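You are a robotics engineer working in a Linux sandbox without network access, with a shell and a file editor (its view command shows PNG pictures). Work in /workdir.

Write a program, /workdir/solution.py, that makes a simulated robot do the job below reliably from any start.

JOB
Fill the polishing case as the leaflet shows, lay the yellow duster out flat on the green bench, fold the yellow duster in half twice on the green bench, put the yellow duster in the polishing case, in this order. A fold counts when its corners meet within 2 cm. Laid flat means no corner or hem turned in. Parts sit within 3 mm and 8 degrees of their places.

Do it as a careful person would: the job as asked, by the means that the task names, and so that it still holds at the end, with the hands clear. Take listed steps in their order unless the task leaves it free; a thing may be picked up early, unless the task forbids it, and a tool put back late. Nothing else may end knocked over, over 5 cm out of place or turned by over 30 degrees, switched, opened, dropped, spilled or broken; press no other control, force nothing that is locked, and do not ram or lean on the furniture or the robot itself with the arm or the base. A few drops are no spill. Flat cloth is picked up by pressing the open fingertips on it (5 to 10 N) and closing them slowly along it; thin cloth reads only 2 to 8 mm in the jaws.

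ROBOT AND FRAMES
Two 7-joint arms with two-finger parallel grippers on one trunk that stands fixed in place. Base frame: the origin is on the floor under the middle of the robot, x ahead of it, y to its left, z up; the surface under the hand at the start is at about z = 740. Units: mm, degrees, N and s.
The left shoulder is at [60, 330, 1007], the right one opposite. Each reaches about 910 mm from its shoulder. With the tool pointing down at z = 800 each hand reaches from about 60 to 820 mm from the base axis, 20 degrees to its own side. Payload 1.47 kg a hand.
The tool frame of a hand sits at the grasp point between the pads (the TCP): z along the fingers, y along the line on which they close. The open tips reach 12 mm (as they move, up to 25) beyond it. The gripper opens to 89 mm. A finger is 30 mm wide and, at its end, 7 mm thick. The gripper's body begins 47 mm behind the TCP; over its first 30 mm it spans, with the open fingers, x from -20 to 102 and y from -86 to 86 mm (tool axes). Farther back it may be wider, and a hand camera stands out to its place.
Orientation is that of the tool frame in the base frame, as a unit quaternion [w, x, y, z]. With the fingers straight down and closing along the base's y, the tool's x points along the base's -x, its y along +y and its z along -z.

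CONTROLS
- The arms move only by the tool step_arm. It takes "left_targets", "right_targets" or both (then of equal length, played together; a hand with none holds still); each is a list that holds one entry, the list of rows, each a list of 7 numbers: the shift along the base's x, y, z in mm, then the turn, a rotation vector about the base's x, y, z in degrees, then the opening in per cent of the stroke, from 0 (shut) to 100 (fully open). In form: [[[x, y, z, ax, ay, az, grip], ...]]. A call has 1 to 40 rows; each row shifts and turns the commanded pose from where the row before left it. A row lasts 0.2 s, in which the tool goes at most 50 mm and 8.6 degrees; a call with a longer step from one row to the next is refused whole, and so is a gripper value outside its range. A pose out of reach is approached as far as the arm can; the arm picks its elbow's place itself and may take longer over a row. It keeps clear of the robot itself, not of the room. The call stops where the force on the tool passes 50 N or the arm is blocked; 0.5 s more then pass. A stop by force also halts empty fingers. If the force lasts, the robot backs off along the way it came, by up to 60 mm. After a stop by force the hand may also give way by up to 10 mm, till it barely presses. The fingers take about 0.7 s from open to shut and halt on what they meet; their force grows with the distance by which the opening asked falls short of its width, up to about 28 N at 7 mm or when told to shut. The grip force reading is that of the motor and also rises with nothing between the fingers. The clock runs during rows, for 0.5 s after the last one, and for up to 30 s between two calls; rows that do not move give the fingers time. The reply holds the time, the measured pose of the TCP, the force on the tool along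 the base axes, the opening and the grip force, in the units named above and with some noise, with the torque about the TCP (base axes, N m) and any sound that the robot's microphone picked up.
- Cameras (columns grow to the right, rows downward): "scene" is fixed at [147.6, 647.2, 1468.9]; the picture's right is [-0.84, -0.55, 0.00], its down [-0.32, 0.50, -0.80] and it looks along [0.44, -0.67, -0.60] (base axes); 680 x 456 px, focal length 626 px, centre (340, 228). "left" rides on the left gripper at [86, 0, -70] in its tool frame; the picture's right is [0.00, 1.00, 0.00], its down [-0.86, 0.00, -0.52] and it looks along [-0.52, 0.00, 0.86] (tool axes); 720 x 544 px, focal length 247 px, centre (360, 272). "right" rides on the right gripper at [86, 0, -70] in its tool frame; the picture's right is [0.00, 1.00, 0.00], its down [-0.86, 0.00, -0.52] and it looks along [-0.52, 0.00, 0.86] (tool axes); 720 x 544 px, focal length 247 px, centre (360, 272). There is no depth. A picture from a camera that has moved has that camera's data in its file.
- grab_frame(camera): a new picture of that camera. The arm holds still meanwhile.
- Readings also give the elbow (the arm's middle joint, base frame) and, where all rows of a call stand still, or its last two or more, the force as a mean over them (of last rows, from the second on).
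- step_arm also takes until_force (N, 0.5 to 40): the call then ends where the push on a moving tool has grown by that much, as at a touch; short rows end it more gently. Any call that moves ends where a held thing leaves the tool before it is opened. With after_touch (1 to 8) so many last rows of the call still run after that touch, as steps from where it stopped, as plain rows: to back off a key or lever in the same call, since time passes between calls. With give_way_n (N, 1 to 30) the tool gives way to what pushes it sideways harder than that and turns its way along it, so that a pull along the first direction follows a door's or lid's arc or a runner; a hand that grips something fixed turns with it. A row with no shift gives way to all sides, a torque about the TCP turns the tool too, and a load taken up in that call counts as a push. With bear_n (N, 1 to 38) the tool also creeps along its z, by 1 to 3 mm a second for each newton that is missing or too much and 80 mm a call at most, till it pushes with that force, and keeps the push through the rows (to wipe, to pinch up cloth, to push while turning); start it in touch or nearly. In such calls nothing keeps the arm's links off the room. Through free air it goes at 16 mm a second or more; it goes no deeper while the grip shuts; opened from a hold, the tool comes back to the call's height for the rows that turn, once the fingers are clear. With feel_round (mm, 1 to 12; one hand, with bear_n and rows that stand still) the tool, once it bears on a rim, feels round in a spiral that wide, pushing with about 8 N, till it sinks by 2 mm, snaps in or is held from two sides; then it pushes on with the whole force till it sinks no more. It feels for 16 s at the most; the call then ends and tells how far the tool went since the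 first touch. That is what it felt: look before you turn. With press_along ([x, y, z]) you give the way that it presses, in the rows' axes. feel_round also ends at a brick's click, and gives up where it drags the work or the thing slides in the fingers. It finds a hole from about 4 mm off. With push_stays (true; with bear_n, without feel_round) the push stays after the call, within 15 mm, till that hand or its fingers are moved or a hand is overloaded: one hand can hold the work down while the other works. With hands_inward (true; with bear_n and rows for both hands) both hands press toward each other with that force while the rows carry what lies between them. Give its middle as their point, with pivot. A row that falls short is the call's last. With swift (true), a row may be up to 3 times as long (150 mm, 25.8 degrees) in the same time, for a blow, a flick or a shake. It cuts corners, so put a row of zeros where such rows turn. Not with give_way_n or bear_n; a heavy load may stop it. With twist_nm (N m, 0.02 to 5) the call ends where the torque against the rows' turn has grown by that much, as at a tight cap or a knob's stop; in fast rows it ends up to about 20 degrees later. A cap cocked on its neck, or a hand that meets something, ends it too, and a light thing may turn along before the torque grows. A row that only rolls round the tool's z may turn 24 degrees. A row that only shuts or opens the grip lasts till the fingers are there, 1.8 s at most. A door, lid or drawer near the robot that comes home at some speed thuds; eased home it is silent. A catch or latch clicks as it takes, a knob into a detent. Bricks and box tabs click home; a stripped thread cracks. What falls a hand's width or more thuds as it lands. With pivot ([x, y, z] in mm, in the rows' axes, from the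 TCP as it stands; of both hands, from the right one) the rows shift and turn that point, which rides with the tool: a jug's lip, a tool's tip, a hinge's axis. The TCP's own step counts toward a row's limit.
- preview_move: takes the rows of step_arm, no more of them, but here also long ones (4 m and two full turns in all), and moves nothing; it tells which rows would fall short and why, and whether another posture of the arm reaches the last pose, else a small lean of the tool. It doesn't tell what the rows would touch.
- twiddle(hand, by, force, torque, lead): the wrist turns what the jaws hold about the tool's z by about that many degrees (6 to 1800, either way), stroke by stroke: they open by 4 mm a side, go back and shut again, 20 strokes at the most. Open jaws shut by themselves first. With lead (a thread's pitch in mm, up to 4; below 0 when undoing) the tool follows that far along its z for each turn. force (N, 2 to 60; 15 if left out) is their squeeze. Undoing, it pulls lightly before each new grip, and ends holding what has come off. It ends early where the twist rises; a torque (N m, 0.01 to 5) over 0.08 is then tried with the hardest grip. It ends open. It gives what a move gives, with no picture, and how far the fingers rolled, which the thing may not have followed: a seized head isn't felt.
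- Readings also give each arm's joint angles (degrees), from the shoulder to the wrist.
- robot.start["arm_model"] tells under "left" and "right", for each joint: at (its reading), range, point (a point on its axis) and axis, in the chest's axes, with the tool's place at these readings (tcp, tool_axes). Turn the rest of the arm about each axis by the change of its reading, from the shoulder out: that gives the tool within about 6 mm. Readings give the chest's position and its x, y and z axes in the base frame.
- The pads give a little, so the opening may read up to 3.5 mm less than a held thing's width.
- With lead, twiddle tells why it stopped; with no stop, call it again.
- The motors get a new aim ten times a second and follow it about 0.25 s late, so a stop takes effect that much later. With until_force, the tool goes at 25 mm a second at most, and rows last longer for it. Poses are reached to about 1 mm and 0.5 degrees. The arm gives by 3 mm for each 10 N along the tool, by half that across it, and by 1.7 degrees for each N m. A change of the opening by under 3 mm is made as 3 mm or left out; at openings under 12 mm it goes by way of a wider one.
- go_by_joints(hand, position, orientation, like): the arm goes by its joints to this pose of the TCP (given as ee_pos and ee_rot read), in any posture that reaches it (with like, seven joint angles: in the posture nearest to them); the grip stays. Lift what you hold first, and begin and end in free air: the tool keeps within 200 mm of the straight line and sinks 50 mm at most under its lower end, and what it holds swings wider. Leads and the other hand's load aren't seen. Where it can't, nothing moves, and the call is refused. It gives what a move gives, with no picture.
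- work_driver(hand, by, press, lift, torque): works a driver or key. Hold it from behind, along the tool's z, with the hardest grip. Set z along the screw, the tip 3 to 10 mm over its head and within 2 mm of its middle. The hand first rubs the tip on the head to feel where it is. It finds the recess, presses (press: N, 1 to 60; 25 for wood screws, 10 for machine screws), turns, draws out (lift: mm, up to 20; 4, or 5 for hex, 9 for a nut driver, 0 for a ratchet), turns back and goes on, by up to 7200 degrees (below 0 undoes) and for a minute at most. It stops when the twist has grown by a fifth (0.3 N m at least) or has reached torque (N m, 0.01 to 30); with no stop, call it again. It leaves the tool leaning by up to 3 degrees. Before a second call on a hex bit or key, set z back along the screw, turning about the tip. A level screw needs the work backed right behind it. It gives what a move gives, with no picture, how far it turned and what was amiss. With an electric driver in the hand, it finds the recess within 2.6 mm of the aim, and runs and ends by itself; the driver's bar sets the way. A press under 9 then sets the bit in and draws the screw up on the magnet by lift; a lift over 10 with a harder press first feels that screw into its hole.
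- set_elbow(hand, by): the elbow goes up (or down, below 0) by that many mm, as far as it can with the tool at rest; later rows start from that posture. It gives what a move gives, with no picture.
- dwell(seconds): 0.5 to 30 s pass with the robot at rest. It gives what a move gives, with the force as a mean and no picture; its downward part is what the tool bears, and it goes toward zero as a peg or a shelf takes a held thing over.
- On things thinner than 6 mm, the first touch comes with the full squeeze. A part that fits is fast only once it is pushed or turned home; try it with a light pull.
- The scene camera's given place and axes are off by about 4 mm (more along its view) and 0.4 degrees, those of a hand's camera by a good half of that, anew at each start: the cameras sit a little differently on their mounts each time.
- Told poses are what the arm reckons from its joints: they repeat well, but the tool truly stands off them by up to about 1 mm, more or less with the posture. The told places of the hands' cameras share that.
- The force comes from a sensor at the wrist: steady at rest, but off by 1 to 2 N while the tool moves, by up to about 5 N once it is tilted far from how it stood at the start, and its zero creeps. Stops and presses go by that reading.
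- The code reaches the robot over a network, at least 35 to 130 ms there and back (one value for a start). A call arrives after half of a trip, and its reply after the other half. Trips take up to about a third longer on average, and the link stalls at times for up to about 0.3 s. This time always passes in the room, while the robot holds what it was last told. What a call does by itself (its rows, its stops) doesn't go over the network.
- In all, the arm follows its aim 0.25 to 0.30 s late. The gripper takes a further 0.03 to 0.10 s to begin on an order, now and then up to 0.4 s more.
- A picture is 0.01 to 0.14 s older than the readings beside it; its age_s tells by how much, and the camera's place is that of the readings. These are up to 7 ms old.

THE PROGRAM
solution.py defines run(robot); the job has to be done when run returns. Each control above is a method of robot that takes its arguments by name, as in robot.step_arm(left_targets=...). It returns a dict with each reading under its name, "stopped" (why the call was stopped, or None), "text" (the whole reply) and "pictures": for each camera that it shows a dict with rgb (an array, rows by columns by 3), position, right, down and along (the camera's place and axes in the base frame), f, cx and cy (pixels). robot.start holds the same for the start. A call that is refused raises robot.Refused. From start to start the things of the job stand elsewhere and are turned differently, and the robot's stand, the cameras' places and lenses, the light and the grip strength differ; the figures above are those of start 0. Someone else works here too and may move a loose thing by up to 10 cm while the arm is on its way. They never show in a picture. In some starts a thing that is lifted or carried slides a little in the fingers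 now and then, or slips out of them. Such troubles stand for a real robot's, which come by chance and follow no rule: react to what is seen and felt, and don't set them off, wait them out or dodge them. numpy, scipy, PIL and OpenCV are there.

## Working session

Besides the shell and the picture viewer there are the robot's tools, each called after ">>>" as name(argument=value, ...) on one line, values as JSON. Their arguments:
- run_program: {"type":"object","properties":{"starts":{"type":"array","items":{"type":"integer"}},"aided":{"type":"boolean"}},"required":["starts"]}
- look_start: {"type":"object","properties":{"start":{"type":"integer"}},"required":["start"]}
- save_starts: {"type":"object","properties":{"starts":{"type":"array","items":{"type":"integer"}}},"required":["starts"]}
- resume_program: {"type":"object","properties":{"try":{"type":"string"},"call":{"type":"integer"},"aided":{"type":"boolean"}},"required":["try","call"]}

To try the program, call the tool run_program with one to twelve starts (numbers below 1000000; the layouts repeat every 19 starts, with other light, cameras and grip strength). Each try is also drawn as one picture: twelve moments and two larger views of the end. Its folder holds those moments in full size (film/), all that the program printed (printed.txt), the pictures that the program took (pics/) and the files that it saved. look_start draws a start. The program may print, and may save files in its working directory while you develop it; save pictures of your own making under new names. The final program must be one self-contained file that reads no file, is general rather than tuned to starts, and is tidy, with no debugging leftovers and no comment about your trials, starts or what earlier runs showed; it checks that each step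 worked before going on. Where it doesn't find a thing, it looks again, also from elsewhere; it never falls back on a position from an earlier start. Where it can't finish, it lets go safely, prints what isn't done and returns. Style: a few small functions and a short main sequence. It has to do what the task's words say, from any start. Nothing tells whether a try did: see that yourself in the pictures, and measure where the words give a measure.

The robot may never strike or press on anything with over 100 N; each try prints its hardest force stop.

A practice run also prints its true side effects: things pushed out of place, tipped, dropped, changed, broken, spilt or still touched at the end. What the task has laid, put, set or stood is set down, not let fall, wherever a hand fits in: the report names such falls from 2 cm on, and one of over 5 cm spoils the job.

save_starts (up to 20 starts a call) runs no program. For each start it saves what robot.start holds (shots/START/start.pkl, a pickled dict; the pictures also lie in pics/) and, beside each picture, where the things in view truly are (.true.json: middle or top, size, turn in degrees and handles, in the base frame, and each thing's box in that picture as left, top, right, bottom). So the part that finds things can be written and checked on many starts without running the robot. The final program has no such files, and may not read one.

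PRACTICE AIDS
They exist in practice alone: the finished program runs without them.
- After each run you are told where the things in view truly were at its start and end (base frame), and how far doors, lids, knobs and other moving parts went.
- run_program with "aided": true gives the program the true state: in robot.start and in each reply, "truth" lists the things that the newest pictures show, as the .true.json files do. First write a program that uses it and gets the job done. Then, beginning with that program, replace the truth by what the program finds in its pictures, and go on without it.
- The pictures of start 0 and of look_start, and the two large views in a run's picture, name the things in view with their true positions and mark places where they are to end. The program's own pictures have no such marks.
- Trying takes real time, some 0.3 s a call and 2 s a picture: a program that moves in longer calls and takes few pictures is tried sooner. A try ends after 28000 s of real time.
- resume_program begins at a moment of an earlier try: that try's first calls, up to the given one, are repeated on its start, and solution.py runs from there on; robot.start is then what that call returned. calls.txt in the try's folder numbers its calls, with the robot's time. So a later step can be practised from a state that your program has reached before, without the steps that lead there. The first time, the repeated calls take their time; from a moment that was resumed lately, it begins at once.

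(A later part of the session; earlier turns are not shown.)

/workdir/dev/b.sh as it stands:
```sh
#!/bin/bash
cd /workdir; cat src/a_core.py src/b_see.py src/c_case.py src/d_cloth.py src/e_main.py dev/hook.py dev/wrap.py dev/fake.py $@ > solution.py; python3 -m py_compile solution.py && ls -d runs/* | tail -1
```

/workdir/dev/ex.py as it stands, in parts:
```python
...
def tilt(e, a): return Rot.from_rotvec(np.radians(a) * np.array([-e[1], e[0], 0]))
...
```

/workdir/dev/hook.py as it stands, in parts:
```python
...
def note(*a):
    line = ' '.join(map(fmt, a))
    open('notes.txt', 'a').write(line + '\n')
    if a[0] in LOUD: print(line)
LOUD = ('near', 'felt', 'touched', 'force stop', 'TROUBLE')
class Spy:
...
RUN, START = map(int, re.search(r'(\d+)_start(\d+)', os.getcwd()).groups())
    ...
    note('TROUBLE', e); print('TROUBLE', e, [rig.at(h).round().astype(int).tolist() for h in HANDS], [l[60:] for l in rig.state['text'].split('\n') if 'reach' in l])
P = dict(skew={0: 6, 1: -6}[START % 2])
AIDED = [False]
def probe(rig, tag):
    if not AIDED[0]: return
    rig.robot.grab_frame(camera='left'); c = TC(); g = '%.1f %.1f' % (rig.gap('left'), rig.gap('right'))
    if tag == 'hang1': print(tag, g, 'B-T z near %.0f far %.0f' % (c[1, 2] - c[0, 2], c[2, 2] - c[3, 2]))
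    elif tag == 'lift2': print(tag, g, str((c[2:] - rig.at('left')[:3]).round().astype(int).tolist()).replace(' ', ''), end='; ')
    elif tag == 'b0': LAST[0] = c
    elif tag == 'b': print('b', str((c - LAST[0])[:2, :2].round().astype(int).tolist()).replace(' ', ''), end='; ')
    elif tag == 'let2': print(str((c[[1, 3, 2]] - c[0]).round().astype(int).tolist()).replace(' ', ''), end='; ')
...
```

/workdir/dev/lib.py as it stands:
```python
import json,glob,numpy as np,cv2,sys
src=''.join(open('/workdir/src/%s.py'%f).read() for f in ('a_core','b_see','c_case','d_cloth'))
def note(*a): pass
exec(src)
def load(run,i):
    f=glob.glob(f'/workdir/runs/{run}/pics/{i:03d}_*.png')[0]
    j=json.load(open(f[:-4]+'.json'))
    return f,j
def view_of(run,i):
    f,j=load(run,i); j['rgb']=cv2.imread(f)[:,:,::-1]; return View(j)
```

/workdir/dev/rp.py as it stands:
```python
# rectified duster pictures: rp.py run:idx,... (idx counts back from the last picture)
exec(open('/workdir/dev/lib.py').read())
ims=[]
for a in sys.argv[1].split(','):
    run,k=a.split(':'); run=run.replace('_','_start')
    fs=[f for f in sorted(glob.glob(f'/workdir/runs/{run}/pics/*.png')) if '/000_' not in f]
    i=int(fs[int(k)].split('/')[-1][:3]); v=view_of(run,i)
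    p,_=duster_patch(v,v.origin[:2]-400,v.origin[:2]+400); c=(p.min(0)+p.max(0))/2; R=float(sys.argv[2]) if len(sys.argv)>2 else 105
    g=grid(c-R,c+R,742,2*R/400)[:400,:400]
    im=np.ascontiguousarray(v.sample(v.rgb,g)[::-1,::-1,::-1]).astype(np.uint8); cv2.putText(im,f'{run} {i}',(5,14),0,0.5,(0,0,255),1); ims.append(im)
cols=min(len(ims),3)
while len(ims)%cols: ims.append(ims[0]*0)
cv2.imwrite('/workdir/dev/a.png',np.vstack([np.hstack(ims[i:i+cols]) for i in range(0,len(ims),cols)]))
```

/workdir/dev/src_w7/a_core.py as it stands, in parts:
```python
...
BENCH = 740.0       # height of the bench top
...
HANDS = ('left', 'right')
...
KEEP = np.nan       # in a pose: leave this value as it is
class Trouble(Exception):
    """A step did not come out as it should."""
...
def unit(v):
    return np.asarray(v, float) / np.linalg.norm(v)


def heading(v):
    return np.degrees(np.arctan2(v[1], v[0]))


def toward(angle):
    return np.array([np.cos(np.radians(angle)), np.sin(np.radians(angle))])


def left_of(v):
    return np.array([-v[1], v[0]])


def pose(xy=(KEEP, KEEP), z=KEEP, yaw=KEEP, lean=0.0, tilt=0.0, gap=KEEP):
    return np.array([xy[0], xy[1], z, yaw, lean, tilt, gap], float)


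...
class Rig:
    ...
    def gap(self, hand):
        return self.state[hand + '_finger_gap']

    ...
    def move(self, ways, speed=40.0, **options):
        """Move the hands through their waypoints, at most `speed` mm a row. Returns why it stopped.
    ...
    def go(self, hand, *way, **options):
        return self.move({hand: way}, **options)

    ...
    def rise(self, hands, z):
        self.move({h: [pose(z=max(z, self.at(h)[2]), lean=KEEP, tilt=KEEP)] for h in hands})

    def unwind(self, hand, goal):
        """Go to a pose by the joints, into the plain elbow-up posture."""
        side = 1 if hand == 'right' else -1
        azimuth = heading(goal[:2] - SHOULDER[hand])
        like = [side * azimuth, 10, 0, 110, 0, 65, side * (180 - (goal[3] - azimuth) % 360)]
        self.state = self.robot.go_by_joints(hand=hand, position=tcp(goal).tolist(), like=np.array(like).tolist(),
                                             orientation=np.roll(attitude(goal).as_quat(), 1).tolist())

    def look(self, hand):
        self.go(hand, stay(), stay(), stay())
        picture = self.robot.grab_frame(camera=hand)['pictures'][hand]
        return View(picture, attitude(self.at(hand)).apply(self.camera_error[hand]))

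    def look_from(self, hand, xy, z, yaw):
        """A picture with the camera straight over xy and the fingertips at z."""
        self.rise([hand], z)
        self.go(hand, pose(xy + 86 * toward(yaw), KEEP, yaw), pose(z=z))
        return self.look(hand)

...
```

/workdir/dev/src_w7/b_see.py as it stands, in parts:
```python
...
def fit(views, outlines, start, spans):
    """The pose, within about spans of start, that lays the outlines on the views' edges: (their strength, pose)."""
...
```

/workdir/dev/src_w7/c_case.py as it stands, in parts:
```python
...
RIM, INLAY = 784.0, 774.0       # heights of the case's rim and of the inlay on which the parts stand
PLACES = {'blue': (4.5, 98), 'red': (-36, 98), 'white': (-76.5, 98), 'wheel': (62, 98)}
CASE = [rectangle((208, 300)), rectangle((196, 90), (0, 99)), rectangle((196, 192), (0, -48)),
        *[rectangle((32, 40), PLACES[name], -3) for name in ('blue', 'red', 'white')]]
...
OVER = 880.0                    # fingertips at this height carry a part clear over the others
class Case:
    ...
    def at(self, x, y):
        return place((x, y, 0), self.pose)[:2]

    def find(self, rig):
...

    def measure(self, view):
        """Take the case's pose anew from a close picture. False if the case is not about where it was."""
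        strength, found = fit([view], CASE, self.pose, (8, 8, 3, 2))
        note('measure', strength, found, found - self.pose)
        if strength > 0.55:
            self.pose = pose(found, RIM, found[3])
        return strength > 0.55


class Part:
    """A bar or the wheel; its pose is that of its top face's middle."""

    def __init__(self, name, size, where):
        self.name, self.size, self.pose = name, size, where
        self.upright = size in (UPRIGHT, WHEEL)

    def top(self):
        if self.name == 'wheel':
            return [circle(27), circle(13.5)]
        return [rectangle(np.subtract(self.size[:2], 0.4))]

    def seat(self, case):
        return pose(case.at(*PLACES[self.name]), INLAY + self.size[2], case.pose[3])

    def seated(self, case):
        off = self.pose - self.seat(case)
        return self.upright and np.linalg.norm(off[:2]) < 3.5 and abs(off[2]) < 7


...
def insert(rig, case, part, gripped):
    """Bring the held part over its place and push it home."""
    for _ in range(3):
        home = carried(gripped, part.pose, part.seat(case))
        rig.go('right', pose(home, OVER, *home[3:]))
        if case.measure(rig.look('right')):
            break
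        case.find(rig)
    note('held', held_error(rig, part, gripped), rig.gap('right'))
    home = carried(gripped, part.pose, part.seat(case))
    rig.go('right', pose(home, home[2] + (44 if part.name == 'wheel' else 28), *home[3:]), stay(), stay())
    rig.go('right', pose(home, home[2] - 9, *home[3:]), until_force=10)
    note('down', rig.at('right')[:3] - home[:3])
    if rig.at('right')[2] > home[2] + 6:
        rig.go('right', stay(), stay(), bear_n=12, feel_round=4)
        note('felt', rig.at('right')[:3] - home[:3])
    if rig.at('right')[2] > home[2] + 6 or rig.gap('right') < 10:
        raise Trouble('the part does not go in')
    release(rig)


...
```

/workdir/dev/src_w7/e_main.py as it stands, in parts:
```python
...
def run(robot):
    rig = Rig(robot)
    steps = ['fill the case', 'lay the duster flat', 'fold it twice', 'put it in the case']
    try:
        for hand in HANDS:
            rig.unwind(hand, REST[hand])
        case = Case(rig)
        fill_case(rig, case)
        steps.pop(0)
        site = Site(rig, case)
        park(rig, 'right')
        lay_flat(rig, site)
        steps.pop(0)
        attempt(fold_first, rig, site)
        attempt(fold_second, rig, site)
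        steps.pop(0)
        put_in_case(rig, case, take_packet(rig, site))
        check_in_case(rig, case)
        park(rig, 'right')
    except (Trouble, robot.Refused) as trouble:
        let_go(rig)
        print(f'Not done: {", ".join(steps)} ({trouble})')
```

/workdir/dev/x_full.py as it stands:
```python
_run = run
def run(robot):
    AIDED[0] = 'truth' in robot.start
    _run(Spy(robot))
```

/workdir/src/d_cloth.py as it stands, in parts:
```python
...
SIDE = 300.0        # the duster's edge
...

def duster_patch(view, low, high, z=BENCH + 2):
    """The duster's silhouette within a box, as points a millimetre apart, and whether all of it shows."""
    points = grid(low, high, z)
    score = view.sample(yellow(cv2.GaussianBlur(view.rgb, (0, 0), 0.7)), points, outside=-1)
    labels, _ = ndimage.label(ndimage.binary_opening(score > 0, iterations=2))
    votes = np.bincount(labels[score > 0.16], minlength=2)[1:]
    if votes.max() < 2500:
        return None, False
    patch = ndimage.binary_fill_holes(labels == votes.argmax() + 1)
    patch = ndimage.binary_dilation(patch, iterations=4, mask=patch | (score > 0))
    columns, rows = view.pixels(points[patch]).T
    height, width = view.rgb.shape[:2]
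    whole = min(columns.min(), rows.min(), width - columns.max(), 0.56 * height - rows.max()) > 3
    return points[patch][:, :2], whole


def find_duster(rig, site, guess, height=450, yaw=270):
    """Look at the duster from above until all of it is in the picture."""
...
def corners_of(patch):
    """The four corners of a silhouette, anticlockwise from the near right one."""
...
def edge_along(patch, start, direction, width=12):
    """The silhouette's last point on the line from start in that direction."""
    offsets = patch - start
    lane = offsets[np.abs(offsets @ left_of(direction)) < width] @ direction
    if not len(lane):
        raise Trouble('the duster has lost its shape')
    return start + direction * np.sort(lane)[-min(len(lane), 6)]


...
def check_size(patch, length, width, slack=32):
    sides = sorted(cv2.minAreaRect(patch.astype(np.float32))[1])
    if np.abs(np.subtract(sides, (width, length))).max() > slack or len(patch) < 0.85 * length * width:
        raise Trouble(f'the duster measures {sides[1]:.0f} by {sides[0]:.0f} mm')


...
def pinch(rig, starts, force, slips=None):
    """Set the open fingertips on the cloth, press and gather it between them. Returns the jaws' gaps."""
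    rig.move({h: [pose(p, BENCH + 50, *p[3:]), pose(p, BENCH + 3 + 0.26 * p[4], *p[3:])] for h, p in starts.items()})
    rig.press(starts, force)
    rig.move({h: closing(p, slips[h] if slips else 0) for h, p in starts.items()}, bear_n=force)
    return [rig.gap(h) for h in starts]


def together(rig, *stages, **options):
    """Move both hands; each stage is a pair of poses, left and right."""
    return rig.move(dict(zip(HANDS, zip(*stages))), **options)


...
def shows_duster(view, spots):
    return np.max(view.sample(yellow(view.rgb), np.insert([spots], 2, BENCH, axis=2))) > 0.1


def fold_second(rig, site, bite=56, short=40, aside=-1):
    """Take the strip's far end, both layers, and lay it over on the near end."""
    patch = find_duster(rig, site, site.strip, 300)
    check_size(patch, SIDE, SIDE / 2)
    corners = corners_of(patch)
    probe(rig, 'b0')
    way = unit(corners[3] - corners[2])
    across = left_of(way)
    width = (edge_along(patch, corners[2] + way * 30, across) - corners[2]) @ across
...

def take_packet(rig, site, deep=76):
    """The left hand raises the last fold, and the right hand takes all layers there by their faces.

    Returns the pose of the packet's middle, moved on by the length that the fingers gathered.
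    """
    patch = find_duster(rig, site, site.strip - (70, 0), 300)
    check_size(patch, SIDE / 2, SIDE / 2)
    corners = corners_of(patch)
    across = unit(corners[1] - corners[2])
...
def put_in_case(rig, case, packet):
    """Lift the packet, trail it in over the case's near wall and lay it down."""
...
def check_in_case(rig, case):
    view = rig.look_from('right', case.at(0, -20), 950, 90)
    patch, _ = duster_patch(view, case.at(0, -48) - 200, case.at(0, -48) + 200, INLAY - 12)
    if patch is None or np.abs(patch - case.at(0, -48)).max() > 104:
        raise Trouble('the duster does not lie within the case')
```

View /workdir/dev/a.png

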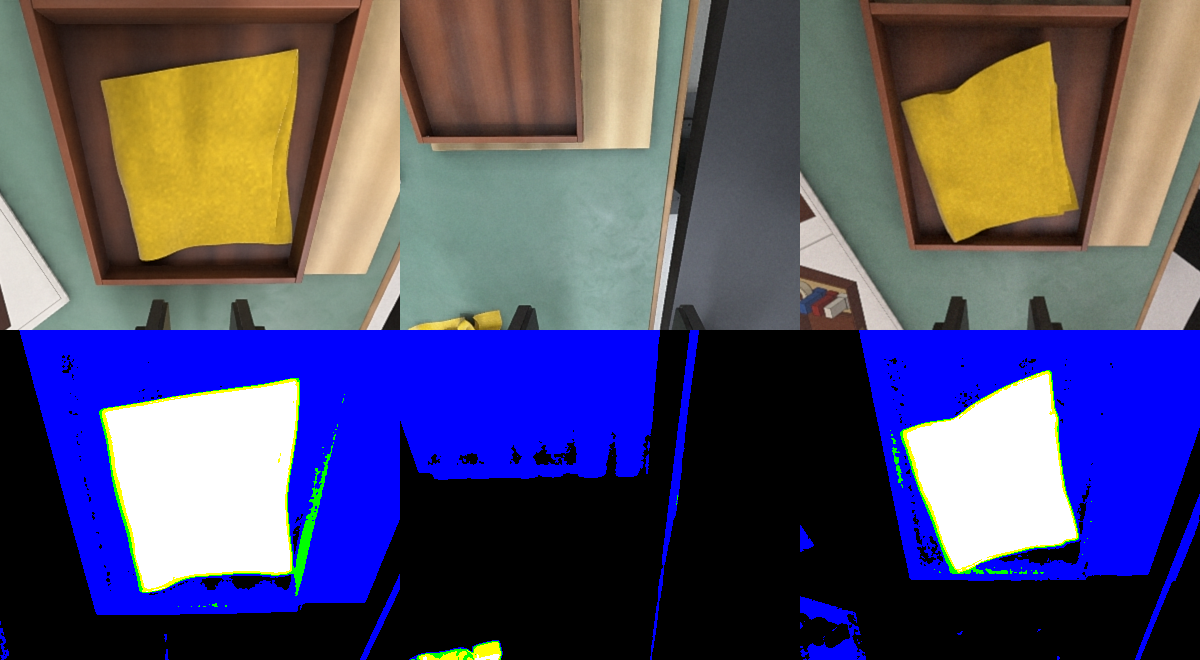

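```bash
cd /workdir; grep -H "^measure" runs/*/notes.txt | awk '{print $1,$2}' | sed 's/notes.txt:measure//' | awk '{n[$1]++; if(!($1 in m)||$2<m[$1])m[$1]=$2} END{for(k in n)print k,n[k],m[k]}' | sort | column -c 200; grep -H "^case" runs/*/notes.txt | sed 's/notes.txt:case//' | awk '{n[$1]++} END{for(k in n) if(n[k]>1) print k,n[k]}'; ls runs/132_start40; grep -H "^inspect" runs/*/notes.txt | awk '$4>20{print}' | head -20
```

```text
calls.txt
film
film.png
joints.txt
notes.txt
pics
printed.txt
solution.py
runs/080_start19/notes.txt:inspect red 0.35 21.93 22 30 62
runs/080_start19/notes.txt:inspect white 0.72 62.30 22 30 62
runs/080_start32/notes.txt:inspect white 0.52 60.01 62 30 22
runs/080_start32/notes.txt:inspect white 0.53 61.98 62 30 22
runs/080_start32/notes.txt:inspect white 0.45 60.21 62 30 22
runs/080_start32/notes.txt:inspect white 0.37 24.08 22 30 62
runs/080_start32/notes.txt:inspect white 0.56 78.10 22 30 62
runs/080_start32/notes.txt:inspect white 0.44 44.41 62 22 30
runs/080_start32/notes.txt:inspect white 0.52 44.38 22 30 62
runs/080_start32/notes.txt:inspect white 0.55 61.19 62 30 22
runs/080_start32/notes.txt:inspect white 0.53 54.74 22 30 62
runs/080_start32/notes.txt:inspect red 0.66 49.93 22 30 62
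runs/081_start19/notes.txt:inspect red 0.36 21.93 22 30 62
runs/081_start27/notes.txt:inspect red 0.36 20.59 22 30 62
runs/081_start27/notes.txt:inspect white 0.36 28.23 22 30 62
runs/081_start35/notes.txt:inspect red 0.65 50.99 22 30 62
runs/081_start35/notes.txt:inspect white 0.38 31.06 62 22 30
runs/081_start35/notes.txt:inspect wheel 0.68 48.92 54 54 20
runs/084_start19/notes.txt:inspect red 0.35 21.02 22 30 62
runs/084_start23/notes.txt:inspect red 0.92 33.30 62 30 22bash: column: command not found
```

```bash
cd /workdir; grep -H "^measure" runs/*/notes.txt | sed 's/\/notes.txt:measure//; s/runs\///' | awk '{n[$1]++; if(!($1 in m)||$2<m[$1])m[$1]=$2} END{for(k in n)printf "%s:%d:%s ", k,n[k],m[k]}'; echo; grep -c "^case" runs/*/notes.txt | grep -v ":[01]$"; grep -h "^measure" runs/13[12]*/notes.txt runs/106*/notes.txt | head -20
```

```text
132_start54:4:0.87 106_start19:4:0.87 084_start35:4:0.87 084_start37:4:0.86 084_start19:4:0.86 081_start35:4:0.88 081_start27:3:0.90 106_start20:4:0.86 081_start19:3:0.86 080_start32:6:0.73 132_start40:4:0.81 106_start23:4:0.87 084_start23:4:0.87 080_start19:7:0.75 
measure 0.94 [534.0, -266.3, 783.8, 180.3, 0.0, 0.0] [-0.4, -0.7, -0.2, 0.0, 0.0, 0.0]
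measure 0.92 [534.2, -266.1, 783.8, 180.3, 0.0, 0.0] [0.3, 0.2, -0.2, 0.0, 0.0, 0.0]
measure 0.81 [536.2, -264.9, 783.6, 179.7, 0.0, 0.0] [2.0, 1.2, -0.4, -0.6, 0.0, 0.0]
measure 0.92 [535.6, -265.2, 782.8, 179.8, 0.0, 0.0] [-0.6, -0.3, -1.2, 0.1, 0.0, 0.0]
measure 1.03 [432.0, -265.1, 783.3, 180.3, 0.0, 0.0] [-0.5, -0.6, -0.7, -0.0, 0.0, 0.0]
measure 1.00 [432.5, -264.8, 783.8, 180.4, 0.0, 0.0] [0.4, 0.3, -0.2, 0.1, 0.0, 0.0]
measure 0.87 [432.6, -264.6, 783.4, 180.2, 0.0, 0.0] [0.2, 0.2, -0.6, -0.2, 0.0, 0.0]
measure 0.98 [431.8, -265.3, 783.2, 180.2, 0.0, 0.0] [-0.8, -0.8, -0.8, 0.0, 0.0, 0.0]
measure 1.01 [532.0, -265.1, 784.4, 180.1, 0.0, 0.0] [-0.4, -0.7, 0.4, -0.1, 0.0, 0.0]
measure 0.97 [531.0, -265.2, 784.3, 180.0, 0.0, 0.0] [-1.0, -0.1, 0.3, -0.1, 0.0, 0.0]
measure 0.87 [531.3, -265.5, 784.2, 179.9, 0.0, 0.0] [0.3, -0.3, 0.2, -0.1, 0.0, 0.0]
measure 0.96 [531.8, -265.2, 784.9, 180.0, 0.0, 0.0] [0.5, 0.3, 0.9, 0.1, 0.0, 0.0]
measure 1.02 [582.6, -363.6, 785.3, 179.8, 0.0, 0.0] [-0.3, 0.4, 1.3, -0.1, 0.0, 0.0]
measure 0.96 [582.5, -363.7, 784.9, 179.9, 0.0, 0.0] [-0.1, -0.1, 0.9, 0.0, 0.0, 0.0]
measure 0.86 [583.2, -364.1, 785.0, 179.9, 0.0, 0.0] [0.6, -0.4, 1.0, 0.0, 0.0, 0.0]
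measure 0.98 [582.0, -363.4, 785.4, 179.8, 0.0, 0.0] [-1.1, 0.7, 1.4, -0.1, 0.0, 0.0]
measure 1.00 [581.9, -215.0, 784.5, 180.0, 0.0, 0.0] [-0.6, -0.1, 0.5, -0.0, 0.0, 0.0]
measure 0.98 [582.0, -214.8, 784.5, 180.0, 0.0, 0.0] [0.1, 0.2, 0.5, -0.0, 0.0, 0.0]
measure 0.87 [582.3, -214.8, 784.6, 180.0, 0.0, 0.0] [0.2, -0.0, 0.6, -0.1, 0.0, 0.0]
measure 0.96 [581.5, -214.9, 784.6, 180.0, 0.0, 0.0] [-0.7, -0.1, 0.6, 0.1, 0.0, 0.0]
```

```bash
cd /workdir; python3 - <<'E'
s=open('src/c_case.py').read()
old=s[s.index("    def measure(self, view):"):s.index("class Part:")]
new='''    def measure(self, rig, view):
        """Take the case's pose anew from a close picture. False if the case had gone and had to be sought."""
        strength, found = fit([view], CASE, self.pose, (8, 8, 3, 2))
        note('measure', strength, found, found - self.pose)
        if strength > 0.55:
            self.pose = pose(found, RIM, found[3])
        else:
            self.find(rig)
        return strength > 0.55


'''
s=s.replace(old,new)
s=s.replace("""        if case.measure(rig.look('right')):
            break
        case.find(rig)
""","""        if case.measure(rig, rig.look('right')):
            break
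""")
open('src/c_case.py','w').write(s)

s=open('src/d_cloth.py').read()
s=s.replace("def duster_patch(view, low, high, z=BENCH + 2):","def duster_patch(view, low, high, z=BENCH + 2, least=0.0):")
s=s.replace("points, outside=-1)\n    labels, _ = ndimage.label(ndimage.binary_opening(score > 0, iterations=2))","points, outside=-1)\n    labels, _ = ndimage.label(ndimage.binary_opening(score > least, iterations=2))")
s=s.replace("mask=patch | (score > 0))","mask=patch | (score > least))")
s=s.replace("case.at(0, -48) + 200, INLAY - 12)","case.at(0, -48) + 200, INLAY - 12, 0.17)")
old=s[s.index("def fold_second("):s.index("def take_packet(")]
new='''def fold_second(rig, site, bite=56, short=40):
    """Take the strip's far end, both layers, and lay it over on the near end."""
    patch = find_duster(rig, site, site.strip, 300)
    check_size(patch, SIDE, SIDE / 2)
    corners = corners_of(patch)
    probe(rig, 'b0')
    way = unit(corners[3] - corners[2])
    across = left_of(way)
    width = (edge_along(patch, corners[2] + way * 30, across) - corners[2]) @ across
    lanes = {'left': 25, 'right': width - 22}
    far = {h: edge_along(patch, corners[2] + across * lanes[h], -way, 15) for h in HANDS}
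    near = {h: edge_along(patch, corners[3] + across * lanes[h], way) for h in HANDS}
    yaw = {'left': heading(across), 'right': heading(-across)}
    lean, ahead = {'left': 0, 'right': 10}, {'left': -1, 'right': 1}

    def hands(share, z, tilt, more=0.0, gap=KEEP, spread=5, aside=0):
        """Poses at that share of the way, `more` mm further on, pointing back by tilt."""
        return [pose(far[h] + (near[h] - far[h]) * share + way * more + across * aside, z,
                     yaw[h], lean[h] + spread, -tilt * ahead[h], gap) for h in HANDS]

    starts = dict(zip(HANDS, hands(0, BENCH, 0, bite / 2 - 3, bite, 0)))
    starts['left'][5] = -1.9
    for hand, p in starts.items():
        rig.unwind(hand, pose(p[:2] - toward(p[3]) * 100, 940, p[3]))
    rig.move({h: [pose(p[:2] - toward(p[3]) * 40, 860, *p[3:])] for h, p in starts.items()})
    pinch(rig, starts, 11, {h: ahead[h] * bite / 2 for h in HANDS})
    together(rig, hands(0, 790, 0, bite + 8), hands(0.32, 830, 0), speed=12)
    probe(rig, 'lift2')
    if rig.gap('left') < 3 or rig.gap('right') < 1 or shows_duster(rig.look('left'), [far[h] + way * 15 for h in HANDS]) or P.pop('force', 0):
        together(rig, hands(0, 775, 0, 45), hands(0, 750, 0, 25), hands(0, 750, 0, 25, 40), hands(0, 790, 0, 0), speed=10)
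        together(rig, hands(0, 790, 0, 80, 0), hands(0, 745, 0, 80), hands(0, 745, 0, -10), hands(0, 860, 0), speed=12)
        raise Trouble('the hands do not hold both layers')
    together(rig, hands(0.5, 843, 5), hands(0.68, 820, 20), hands(0.76, 796, 30), speed=12)
    for hand in HANDS:      # the lower half may have slid meanwhile
        patch, _ = duster_patch(rig.look(hand), near[hand] - 70, near[hand] + 70)
        note('near', hand, edge_along(patch, near[hand], way) - near[hand], (edge_along(patch, near[hand] - way * 15, across * ahead[hand]) - near[hand]) @ across)
        near[hand] = edge_along(patch, near[hand], way)
    together(rig, hands(1, 768, 40, -short), speed=12)
    probe(rig, 'b')
    together(rig, hands(1, 768, 40, -short, 40), hands(1, 808, 40, 40 - short), speed=8)
    together(rig, hands(1, 825, 0, -30, 0), speed=30)
    probe(rig, 'let2')
    together(rig, hands(1, 780, 0, -56, aside=-8), hands(1, 744, 0, -12, aside=-8), speed=8)    # pat the corners down
    rig.rise(HANDS, 860)
    rig.go('right', pose(near['right'] + across * 100, 900, yaw['right']))


'''
s=s.replace(old,new)
s=s.replace('''    offsets = patch - start
    lane =''','''    offsets = np.empty((0, 2)) if patch is None else patch - start
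    lane =''')
open('src/d_cloth.py','w').write(s)
s=open('src/e_main.py').read()
s=s.replace("""        put_in_case(rig, case, take_packet(rig, site))""","""        case.measure(rig, rig.look_from('right', case.at(*PLACES['red']), OVER, 90))
        put_in_case(rig, case, take_packet(rig, site))""")
open('src/e_main.py','w').write(s)
h=open('dev/hook.py').read()
h=h.replace("P = dict(skew={0: 6, 1: -6}[START % 2])","P = dict()")
h=h.replace("LOUD = ('near', 'felt',","LOUD = ('felt',")
open('dev/hook.py','w').write(h)
E
echo "P['force']=1" > /tmp/f.py; dev/b.sh dev/x_2.py /tmp/f.py
```

```text
runs/144_start41
```

>>> resume_program(try="134_start1", call=56, aided=true)

```text
start 1: the program ran to its end; ended at 204 s after 54 calls; force stops 0; side effects: none; picture: runs/145_start1/film.png
truly, at the start (base frame, mm): white compound bar middle [390.0, -189.0, 771.0], turned -172.0 degrees; red compound bar middle [431.0, -245.0, 783.0], turned -28.0 degrees; blue compound bar middle [379.0, -531.0, 771.0], turned -52.0 degrees; hard buffing wheel middle [423.0, -460.0, 762.0], turned -90.0 degrees; yellow duster middle [714.0, 233.0, 753.0], its own corners [[601.0, 157.0, 741.0], [819.0, 162.0, 741.0], [814.0, 319.0, 741.0], [613.0, 317.0, 741.0]], 40% lying open; green bench top [745.0, -292.0, 740.0], turned -90.0 degrees; polishing case top [584.0, -318.0, 758.0], turned -90.0 degrees; polishing case middle [584.0, -365.0, 779.0], turned -90.0 degrees; polishing board middle [542.0, -365.0, 746.0], turned -90.0 degrees
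truly, at the end (base frame, mm): white compound bar middle [390.0, -189.0, 771.0], turned -172.0 degrees; red compound bar middle [431.0, -245.0, 783.0], turned -28.0 degrees; blue compound bar middle [379.0, -531.0, 771.0], turned -52.0 degrees; hard buffing wheel middle [423.0, -460.0, 762.0], turned -90.0 degrees; yellow duster middle [474.0, 19.0, 744.0], its own corners [[397.0, 84.0, 742.0], [404.0, 78.0, 741.0], [395.0, 76.0, 753.0], [391.0, 85.0, 745.0]], 29% lying open; green bench top [745.0, -292.0, 740.0], turned -90.0 degrees; polishing case top [584.0, -318.0, 758.0], turned -90.0 degrees; polishing board middle [542.0, -365.0, 746.0], turned -90.0 degrees; polishing case middle [584.0, -365.0, 779.0], turned -90.0 degrees
size [161.0, 322.0] 1.03 fold1 bottom-top near (5, -8) far (6, -5) len 303
pinch 6.1 2.7; lift2 4.6 2.3 [[0,21,-2],[0,25,3]]; TROUBLE the hands do not hold both layers
size [157.0, 315.0] 1.0 fold1 bottom-top near (4, -6) far (1, -5) len 302
pinch 6.5 4.9; lift2 4.9 2.3 [[0,21,-4],[0,26,-2]]; b [[8,-2],[10,-2]]; [[7,-6,-1],[-7,1,3],[0,-10,14]]; size [160.0, 161.0] 1.08 fold2 spread 15 B1,T2,B2-T1 [[7,-6,-1],[-6,1,3],[-2,-8,11]]
```

```bash
cd /workdir; python3 dev/rp.py 145_1:-1 95; python3 - <<'E'
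import cv2,glob,numpy as np
a=cv2.imread('/workdir/dev/a.png'); fs=sorted(glob.glob('/workdir/runs/145_start1/pics/*left.png'))
ims=[cv2.resize(cv2.imread(f)[150:400,230:480],(400,400),interpolation=cv2.INTER_CUBIC) for f in fs[-3:-1]]
cv2.imwrite('/workdir/dev/a.png',np.hstack(ims+[a]))
E
```

```text
(no output)
```

View /workdir/dev/a.png

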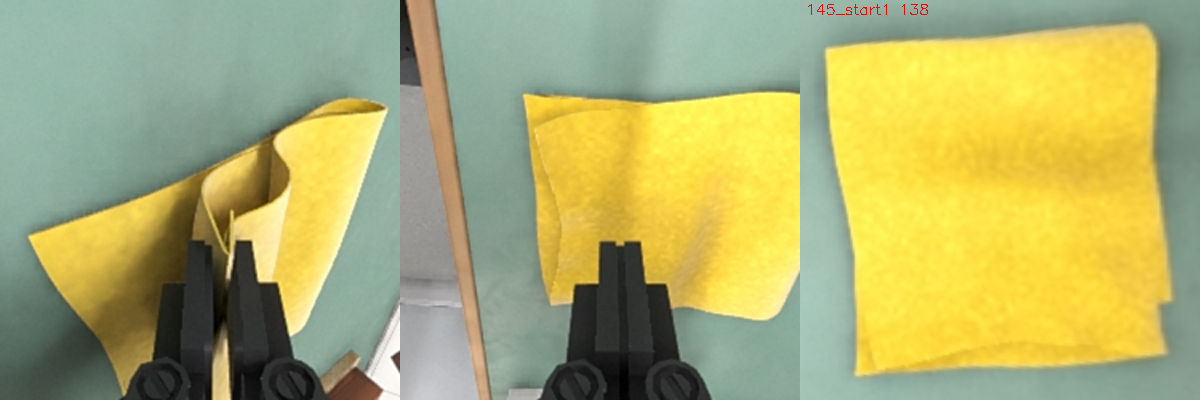

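```bash
cd /workdir; dev/b.sh dev/x_full.py
```

```text
runs/145_start1
```

>>> run_program(starts=[57,58,59,60,61,62], aided=true)

```text
start 57: the program ran to its end; ended at 500 s after 320 calls; force stops 0; side effects: none; picture: runs/146_start57/film.png
truly, at the start (base frame, mm): white compound bar middle [391.0, -273.0, 783.0], turned 133.0 degrees; red compound bar middle [359.0, -195.0, 783.0], turned 77.0 degrees; blue compound bar middle [365.0, -415.0, 783.0], turned 171.0 degrees; hard buffing wheel middle [329.0, -339.0, 758.0], turned -69.0 degrees; yellow duster middle [709.0, 323.0, 753.0], its own corners [[587.0, 263.0, 741.0], [803.0, 237.0, 741.0], [821.0, 393.0, 741.0], [621.0, 420.0, 741.0]], 40% lying open; green bench top [695.0, -192.0, 740.0], turned -90.0 degrees; polishing case top [534.0, -218.0, 758.0], turned -90.0 degrees; polishing case middle [534.0, -265.0, 779.0], turned -90.0 degrees; polishing board middle [492.0, -265.0, 746.0], turned -90.0 degrees
truly, at the end (base frame, mm): white compound bar middle [458.0, -363.0, 805.0], turned 90.0 degrees; red compound bar middle [498.0, -363.0, 805.0], turned 90.0 degrees; blue compound bar middle [538.0, -363.0, 805.0], turned -90.0 degrees; hard buffing wheel middle [596.0, -363.0, 784.0], turned -40.0 degrees; yellow duster middle [544.0, -213.0, 762.0], its own corners [[452.0, -159.0, 760.0], [458.0, -167.0, 759.0], [475.0, -155.0, 763.0], [463.0, -162.0, 767.0]], 27% lying open; green bench top [695.0, -192.0, 740.0], turned -90.0 degrees; polishing case top [534.0, -217.0, 758.0], turned -90.0 degrees; polishing case middle [534.0, -265.0, 779.0], turned -90.0 degrees; polishing board middle [492.0, -265.0, 746.0], turned -90.0 degrees; red tape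 gun middle [694.0, 579.0, 769.0], turned 10.0 degrees
TROUBLE in take the part has slipped
TROUBLE the part has slipped
set down; ssssflat seen-true [[1, 1], [2, 1], [1, 2], [1, 2]] area 0.99
pinch 1.9 2.6; size [161.0, 323.0] 1.03 fold1 bottom-top near (6, -8) far (5, -6) len 302
pinch 6.4 3.5; lift2 3.8 2.9 [[-1,17,-3],[-1,21,3]]; b [[-4,1],[-3,1]]; [[8,-7,-1],[5,-1,7],[15,-7,19]]; size [157.0, 162.0] 1.05 fold2 spread 13 B1,T2,B2-T1 [[7,-11,-1],[4,0,4],[8,-5,5]]
case spread 24 B1,T2,B2-T1 [[6,-8,-1],[11,-3,7],[23,4,3]]

start 58: the program ran to its end; ended at 527 s after 322 calls; force stops 0; side effects: none; picture: runs/146_start58/film.png
truly, at the start (base frame, mm): white compound bar middle [390.0, -189.0, 771.0], turned -172.0 degrees; red compound bar middle [431.0, -245.0, 783.0], turned -28.0 degrees; blue compound bar middle [379.0, -531.0, 771.0], turned -52.0 degrees; hard buffing wheel middle [423.0, -460.0, 762.0], turned -90.0 degrees; yellow duster middle [714.0, 233.0, 753.0], its own corners [[601.0, 157.0, 741.0], [819.0, 162.0, 741.0], [814.0, 319.0, 741.0], [613.0, 317.0, 741.0]], 40% lying open; green bench top [745.0, -292.0, 740.0], turned -90.0 degrees; polishing case top [584.0, -318.0, 758.0], turned -90.0 degrees; polishing case middle [584.0, -365.0, 779.0], turned -90.0 degrees; polishing board middle [542.0, -365.0, 746.0], turned -90.0 degrees
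truly, at the end (base frame, mm): white compound bar middle [508.0, -463.0, 805.0], turned 90.0 degrees; red compound bar middle [548.0, -463.0, 805.0], turned -90.0 degrees; blue compound bar middle [588.0, -463.0, 805.0], turned -89.0 degrees; hard buffing wheel middle [646.0, -462.0, 784.0], turned -70.0 degrees; yellow duster middle [600.0, -310.0, 762.0], its own corners [[523.0, -239.0, 759.0], [536.0, -243.0, 759.0], [531.0, -245.0, 764.0], [526.0, -245.0, 764.0]], 27% lying open; green bench top [745.0, -292.0, 740.0], turned -90.0 degrees; polishing case top [584.0, -317.0, 758.0], turned -90.0 degrees; polishing board middle [542.0, -365.0, 746.0], turned -90.0 degrees; polishing case middle [584.0, -365.0, 779.0], turned -90.0 degrees; red tape gun middle [744.0, 479.0, 769.0], turned 10.0 degrees
TROUBLE in insert the right hand did not get there: stopped in row 5 (right hand): the held thing left the tool; the commanded pose is now the measured one
TROUBLE the right hand did not get there: stopped in row 5 (right hand): the held thing left the tool; the commanded pose is now the measured one
ssssssflat seen-true [[4, 0], [0, 3], [-1, 0], [1, -1]] area 0.98
pinch 2.3 2.3; size [160.0, 318.0] 1.02 fold1 bottom-top near (4, -9) far (6, -3) len 301
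pinch 6.5 3.0; lift2 5.3 2.7 [[-1,24,-2],[-1,27,3]]; b [[-10,-5],[-7,-3]]; [[7,-6,-1],[-3,2,3],[1,-4,3]]; size [157.0, 160.0] 1.04 fold2 spread 13 B1,T2,B2-T1 [[7,-6,-1],[-2,3,3],[1,-4,3]]
case spread 14 B1,T2,B2-T1 [[13,-4,0],[3,-6,5],[8,-6,5]]

start 59: the program ran to its end; ended at 561 s after 355 calls; force stops 0; side effects: none; picture: runs/146_start59/film.png
truly, at the start (base frame, mm): white compound bar middle [389.0, -290.0, 783.0], turned 0.0 degrees; red compound bar middle [366.0, -218.0, 783.0], turned 150.0 degrees; blue compound bar middle [371.0, -341.0, 783.0], turned 42.0 degrees; hard buffing wheel middle [327.0, -404.0, 758.0], turned 8.0 degrees; yellow duster middle [691.0, 271.0, 753.0], its own corners [[583.0, 189.0, 741.0], [800.0, 207.0, 741.0], [786.0, 363.0, 741.0], [585.0, 349.0, 741.0]], 39% lying open; green bench top [695.0, -192.0, 740.0], turned -90.0 degrees; polishing case top [534.0, -217.0, 758.0], turned -90.0 degrees; polishing case middle [534.0, -265.0, 779.0], turned -90.0 degrees; polishing board middle [492.0, -265.0, 746.0], turned -90.0 degrees
truly, at the end (base frame, mm): white compound bar middle [458.0, -363.0, 805.0], turned -90.0 degrees; red compound bar middle [499.0, -363.0, 805.0], turned 90.0 degrees; blue compound bar middle [539.0, -363.0, 805.0], turned 90.0 degrees; hard buffing wheel middle [596.0, -363.0, 784.0], turned 35.0 degrees; yellow duster middle [548.0, -215.0, 762.0], its own corners [[470.0, -145.0, 760.0], [476.0, -156.0, 759.0], [480.0, -150.0, 768.0], [472.0, -153.0, 764.0]], 28% lying open; green bench top [695.0, -192.0, 740.0], turned -90.0 degrees; polishing case top [534.0, -217.0, 758.0], turned -90.0 degrees; polishing case middle [534.0, -265.0, 779.0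], turned -90.0 degrees; polishing board middle [492.0, -265.0, 746.0], turned -90.0 degrees; red tape gun middle [694.0, 579.0, 769.0], turned 10.0 degrees
set down; TROUBLE in take the fingers did not shut on the part
TROUBLE the fingers did not shut on the part
ssssssflat seen-true [[1, 3], [0, 2], [0, 0], [0, 0]] area 0.99
pinch 2.0 2.0; size [158.0, 323.0] 1.02 fold1 bottom-top near (8, -6) far (7, -5) len 303
pinch 6.0 4.8; lift2 4.5 3.5 [[-1,17,-2],[-1,21,3]]; b [[-7,-7],[-7,-7]]; [[9,-5,0],[1,4,10],[10,0,18]]; size [155.0, 161.0] 1.06 fold2 spread 16 B1,T2,B2-T1 [[8,-9,0],[1,5,3],[4,1,8]]
case spread 14 B1,T2,B2-T1 [[6,-11,-1],[2,-8,4],[10,-5,8]]

start 60: the program ran to its end; ended at 424 s after 259 calls; force stops 0; side effects: none; picture: runs/146_start60/film.png
truly, at the start (base frame, mm): white compound bar middle [306.0, -245.0, 783.0], turned 136.0 degrees; red compound bar middle [339.0, -62.0, 783.0], turned -1.0 degrees; blue compound bar middle [295.0, -202.0, 783.0], turned -176.0 degrees; hard buffing wheel middle [306.0, -356.0, 762.0], turned 94.0 degrees; yellow duster middle [582.0, 388.0, 753.0], its own corners [[479.0, 299.0, 741.0], [695.0, 329.0, 741.0], [672.0, 485.0, 741.0], [472.0, 459.0, 741.0]], 40% lying open; green bench top [645.0, -142.0, 740.0], turned -90.0 degrees; polishing case top [484.0, -167.0, 758.0], turned -90.0 degrees; polishing case middle [484.0, -215.0, 779.0], turned -90.0 degrees; polishing board middle [442.0, -215.0, 746.0], turned -90.0 degrees; polishing leaflet middle [766.0, -93.0, 873.0], turned -91.0 degrees
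truly, at the end (base frame, mm): white compound bar middle [407.0, -312.0, 805.0], turned 90.0 degrees; red compound bar middle [447.0, -312.0, 805.0], turned -91.0 degrees; blue compound bar middle [487.0, -312.0, 805.0], turned 91.0 degrees; hard buffing wheel middle [544.0, -312.0, 784.0], turned 106.0 degrees; yellow duster middle [400.0, 65.0, 746.0], its own corners [[319.0, 129.0, 742.0], [327.0, 125.0, 741.0], [380.0, 132.0, 744.0], [328.0, 132.0, 760.0]], 25% lying open; green bench top [645.0, -142.0, 740.0], turned -90.0 degrees; polishing case top [483.0, -167.0, 758.0], turned -90.0 degrees; polishing board middle [442.0, -215.0, 746.0], turned -90.0 degrees; polishing case middle [483.0, -214.0, 779.0], turned -90.0 degrees; polishing leaflet middle [766.0, -93.0, 873.0], turned -91.0 degrees
ssssflat seen-true [[-1, -2], [0, -3], [-1, 0], [-2, -1]] area 1.00
pinch 2.5 2.5; size [163.0, 325.0] 1.05 fold1 bottom-top near (6, -6) far (7, -4) len 301
pinch 4.8 4.0; lift2 4.5 1.5 [[-1,18,-2],[-1,22,3]]; b [[8,4],[9,5]]; TROUBLE the left hand did not get there: out of reach
Not done: fold it twice, put it in the case (the left hand did not get there: out of reach)

start 61: the program ran to its end; ended at 490 s after 284 calls; force stops 0; side effects: none; picture: runs/146_start61/film.png
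truly, at the start (base frame, mm): white compound bar middle [398.0, -209.0, 783.0], turned -22.0 degrees; red compound bar middle [407.0, -101.0, 783.0], turned 65.0 degrees; blue compound bar middle [426.0, -266.0, 783.0], turned -4.0 degrees; hard buffing wheel middle [404.0, -334.0, 762.0], turned -163.0 degrees; yellow duster middle [707.0, 368.0, 753.0], its own corners [[590.0, 298.0, 741.0], [807.0, 291.0, 741.0], [812.0, 448.0, 741.0], [611.0, 457.0, 741.0]], 39% lying open; green bench top [745.0, -142.0, 740.0], turned -90.0 degrees; polishing case top [584.0, -168.0, 758.0], turned -90.0 degrees; polishing board middle [542.0, -215.0, 746.0], turned -90.0 degrees; polishing case middle [584.0, -215.0, 779.0], turned -90.0 degrees
truly, at the end (base frame, mm): white compound bar middle [506.0, -308.0, 805.0], turned -89.0 degrees; red compound bar middle [546.0, -308.0, 805.0], turned 91.0 degrees; blue compound bar middle [586.0, -307.0, 805.0], turned -90.0 degrees; hard buffing wheel middle [644.0, -307.0, 784.0], turned -169.0 degrees; yellow duster middle [519.0, 66.0, 744.0], its own corners [[370.0, 124.0, 741.0], [379.0, 119.0, 741.0], [603.0, 144.0, 741.0], [593.0, 141.0, 744.0]], 41% lying open; green bench top [745.0, -142.0, 740.0], turned -90.0 degrees; polishing case top [581.0, -162.0, 758.0], turned -89.0 degrees; polishing case middle [581.0, -210.0, 779.0], turned -89.0 degrees; polishing board middle [542.0, -215.0, 746.0], turned -90.0 degrees; polishing leaflet middle [857.0, -187.0, 873.0], turned -88.0 degrees
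felt [0.6, -0.2, -1.5]
sssssflat seen-true [[2, 1], [-1, 0], [1, -3], [2, -1]] area 0.98
pinch 1.9 2.6; size [157.0, 316.0] 1.0 fold1 bottom-top near (9, -5) far (8, -4) len 304
pinch 4.8 6.7; TROUBLE the right hand did not get there: out of reach
size [163.0, 238.0] 0.76 fold1 bottom-top near (8, -6) far (10, 2) len 224
TROUBLE the duster measures 238 by 163 mm
size [163.0, 238.0] 0.76 fold1 bottom-top near (8, -6) far (10, 2) len 224
TROUBLE the duster measures 238 by 163 mm
size [163.0, 239.0] 0.76 fold1 bottom-top near (8, -6) far (10, 2) len 224
Not done: fold it twice, put it in the case (the duster measures 239 by 163 mm)

start 62: the program ran to its end; ended at 393 s after 259 calls; force stops 0; side effects: none; picture: runs/146_start62/film.png
truly, at the start (base frame, mm): white compound bar middle [340.0, -250.0, 783.0], turned -78.0 degrees; red compound bar middle [324.0, -108.0, 783.0], turned -90.0 degrees; blue compound bar middle [334.0, -201.0, 783.0], turned -146.0 degrees; hard buffing wheel middle [298.0, -312.0, 762.0], turned 99.0 degrees; yellow duster middle [607.0, 356.0, 753.0], its own corners [[511.0, 260.0, 741.0], [724.0, 306.0, 741.0], [690.0, 459.0, 741.0], [493.0, 420.0, 741.0]], 40% lying open; green bench top [645.0, -92.0, 740.0], turned -90.0 degrees; polishing case top [484.0, -117.0, 758.0], turned -90.0 degrees; polishing case middle [484.0, -165.0, 779.0], turned -90.0 degrees; polishing board middle [442.0, -165.0, 746.0], turned -90.0 degrees; polishing leaflet middle [756.0, -65.0, 873.0], turned -88.0 degrees
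truly, at the end (base frame, mm): white compound bar middle [408.0, -262.0, 805.0], turned -90.0 degrees; red compound bar middle [448.0, -262.0, 805.0], turned -90.0 degrees; blue compound bar middle [488.0, -262.0, 805.0], turned -90.0 degrees; hard buffing wheel middle [545.0, -263.0, 784.0], turned 82.0 degrees; yellow duster middle [455.0, 184.0, 741.0], its own corners [[298.0, 29.0, 741.0], [599.0, 31.0, 741.0], [603.0, 333.0, 741.0], [304.0, 327.0, 741.0]], 100% lying open; green bench top [645.0, -92.0, 740.0], turned -90.0 degrees; polishing case top [484.0, -117.0, 758.0], turned -90.0 degrees; polishing case middle [484.0, -165.0, 779.0], turned -90.0 degrees; polishing board middle [442.0, -165.0, 746.0], turned -90.0 degrees; red tape gun middle [644.0, 679.0, 769.0], turned 10.0 degrees; polishing leaflet middle [756.0, -65.0, 873.0], turned -88.0 degrees
touched [0.3, -0.6, 6.8, 360.1, -0.0, -0.2, 0.0]
TROUBLE in take the fingers did not shut on the part
TROUBLE the fingers did not shut on the part
sssssssssNot done: lay the duster flat, fold it twice, put it in the case (the duster does not lie flat)
```

```bash
cd /workdir; grep -E "fold_second|pinch" runs/146_start60/joints.txt | tail -8; echo; grep -E "fold_second|pinch|let_go" runs/146_start61/joints.txt | tail -8; echo; grep -E "^measure|felt|down|^wheel|^white" runs/146_start61/notes.txt; echo; grep slide runs/146_start62/joints.txt | awk 'NR%4==1||NR%4==3' | sed -E 's/ g[0-9.]+ \[[-0-9 ]+\]//g'
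```

```text
394 fold_second [592 170 885] g56.5 [17 22 -1 101 2 58 112] | [622 -22 884] g56.5 [27 35 -2 82 12 60 104] 
396 pinch [596 129 766] g56.5 [21 36 0 101 1 44 115] | [619 19 770] g56.5 [30 47 0 82 13 47 105] 
397 pinch [597 130 762] g57.5 [21 36 0 101 2 44 115] | [620 20 765] g56.8 [30 48 0 81 13 47 105] 
400 pinch [573 126 766] g4.8 [21 34 0 104 3 46 116] | [593 18 768] g4.0 [31 43 0 90 14 43 105] 
402 fold_second [517 125 846] g4.5 [20 14 2 121 6 43 114] | [539 7 845] g1.5 [29 26 3 105 18 44 103] 
408 fold_second [375 109 816] g4.5 [-34 -20 72 163 -36 -2 172] | [397 -8 817] g1.5 [93 13 -50 154 -11 -15 139] 
412 fold_second [358 107 797] g4.5 [-40 -35 90 168 -24 -13 176] | [376 -10 793] g1.5 [105 27 -54 159 -3 -32 144] 
413 fold_second [357 107 797] g40.5 [-40 -35 90 168 -24 -13 176] | [371 -11 789] g39.5 [107 29 -53 160 -1 -34 145] 

473 let_go [535 72 969] g89.0 [22 14 7 100 -2 67 120] | [420 -300 1024] g89.0 [11 -23 -6 130 -2 73 97] 
474 let_go [535 72 969] g89.0 [22 14 7 100 -2 67 120] | [420 -300 1024] g89.0 [11 -23 -6 130 -2 73 97] 
475 let_go [535 72 969] g89.0 [22 14 7 100 -2 67 120] | [420 -300 1024] g89.0 [11 -23 -6 130 -2 73 97] 
476 let_go [535 72 969] g89.0 [22 14 7 100 -2 67 120] | [420 -300 1024] g89.0 [11 -23 -6 130 -2 73 97] 
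488 let_go [535 74 970] g89.0 [22 13 7 100 -1 67 120] | [420 -300 1024] g89.0 [11 -23 -6 130 -2 73 97] 
488 let_go [535 74 970] g89.0 [22 13 7 100 -1 67 120] | [420 -300 1024] g89.0 [11 -23 -6 130 -2 73 97] 
490 let_go [535 74 970] g89.0 [22 13 7 100 -1 67 120] | [420 -300 1024] g89.0 [11 -23 -6 130 -2 73 97] 
490 let_go [535 74 970] g89.0 [22 13 7 100 -1 67 120] | [420 -300 1024] g89.0 [11 -23 -6 130 -2 73 97] 

measure 0.96 [584.0, -212.2, 783.4, 179.9, 0.0, 0.0] [-0.4, 0.6, -0.6, -0.1, 0.0, 0.0]
down [0.5, -0.9, -0.8]
measure 0.94 [584.1, -212.1, 783.1, 179.9, 0.0, 0.0] [0.1, 0.1, -0.9, 0.0, 0.0, 0.0]
down [0.7, -1.8, 11.5]
felt [0.6, -0.2, -1.5]
white 22 30 62 [398.5, -207.3, 813.2, 248.2, 0.0, 0.0] [0.5, 1.7, -0.8]
measure 0.83 [582.9, -208.6, 783.2, 180.6, 0.0, 0.0] [-1.2, 3.5, -0.8, 0.7, 0.0, 0.0]
down [1.0, -0.4, -0.7]
white 22 30 62 [507.2, -307.1, 837.2, 180.3, 0.0, 0.0] [0.2, 1.9, 1.2]
wheel 54 54 20 [404.6, -332.1, 770.6, -159.6, 0.0, 0.0] [0.6, 1.9, -1.4]
measure 0.90 [581.7, -207.8, 783.2, 180.4, 0.0, 0.0] [-1.2, 0.9, -0.8, -0.2, 0.0, 0.0]
down [0.7, -0.3, -1.1]
wheel 54 54 20 [644.5, -304.6, 793.2, 157.4, 0.0, 0.0] [0.5, 2.4, -0.8]
white 22 30 62 [506.2, -306.4, 836.6, 180.0, 0.0, 0.0] [0.2, 1.6, 0.6]
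wheel 54 54 20 [644.4, -304.6, 792.7, 111.4, 0.0, 0.0] [0.4, 2.4, -1.3]

259 slide [528 281 768] | [420 -299 1024] 
265 slide [378 90 764] | [420 -299 1024] 
274 slide [374 349 768] | [379 91 769] 
277 slide [318 312 765] | [318 51 766] 
289 slide [568 326 768] | [573 83 768] 
292 slide [580 310 764] | [577 53 766] 
304 slide [328 303 768] | [320 47 768] 
307 slide [320 314 765] | [316 52 766] 
319 slide [577 315 768] | [570 59 768] 
321 slide [578 311 764] | [577 52 766] 
336 slide [325 307 768] | [320 47 768] 
338 slide [320 313 765] | [316 51 766] 
352 slide [575 315 768] | [571 59 770] 
354 slide [578 311 764] | [578 52 766] 
367 slide [324 306 767] | [320 48 768] 
369 slide [320 313 765] | [317 51 766] 
382 slide [576 315 768] | [572 57 768] 
384 slide [578 312 764] | [576 52 766] 
```

```bash
cd /workdir; grep -E "fold_second|pinch" runs/146_start61/joints.txt | tail -5; grep -E "fold_first" runs/146_start61/joints.txt | tail -4|head -2; cat > /tmp/y.py <<'E'
exec(open('/workdir/dev/lib.py').read())
run='146_start62'
for f in sorted(glob.glob(f'/workdir/runs/{run}/pics/*left.png'))[-4:]:
    v=view_of(run,int(f.split('/')[-1][:3])); p,_=duster_patch(v,(260,0),(1000,600)); c=corners_of(p)
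    print(c.tolist(), np.linalg.norm(c-np.roll(c,1,0),axis=1).round(), np.linalg.norm(c[:2]-c[2:],axis=1).round(), len(p)/9e4)
E
python3 /tmp/y.py; python3 dev/rp.py 146_62:-1,146_62:-2 190
```

```text
423 fold_second [655 171 884] g56.3 [17 34 -3 83 2 64 110] | [678 -18 884] g56.3 [22 48 3 62 8 68 105] 
425 pinch [659 130 767] g56.3 [20 46 -3 82 3 53 113] | [674 21 768] g56.0 [26 60 3 60 8 57 107] 
426 pinch [661 130 762] g57.3 [20 47 -3 82 3 52 112] | [675 23 765] g57.3 [26 61 3 58 8 57 107] 
429 pinch [636 126 766] g4.8 [20 44 -2 86 4 54 112] | [650 20 770] g6.7 [26 53 3 72 9 50 106] 
432 fold_second [580 125 845] g4.5 [21 24 -1 106 6 49 112] | [597 11 839] g3.5 [24 37 6 89 14 50 104] 
407 fold_first [676 38 782] g1.9 [21 55 8 65 -7 60 37] | [416 -9 779] g2.6 [30 17 7 133 51 26 -17] 
408 fold_first [677 37 782] g40.0 [21 56 8 64 -7 61 36] | [416 -10 780] g40.3 [30 17 7 133 51 26 -16] 
[[300.0, 27.0], [597.0, 34.0], [596.0, 332.0], [303.0, 324.0]] [297. 297. 298. 293.] [425. 413.] 0.9773111111111111
[[297.0, 30.0], [592.0, 41.0], [593.0, 337.0], [296.0, 329.0]] [299. 295. 296. 297.] [426. 413.] 0.9810888888888889
[[301.0, 26.0], [597.0, 34.0], [597.0, 332.0], [301.0, 322.0]] [296. 296. 298. 296.] [426. 413.] 0.9791666666666666
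[[298.0, 30.0], [593.0, 40.0], [595.0, 336.0], [298.0, 330.0]] [300. 295. 296. 297.] [426. 414.] 0.9816888888888889
```

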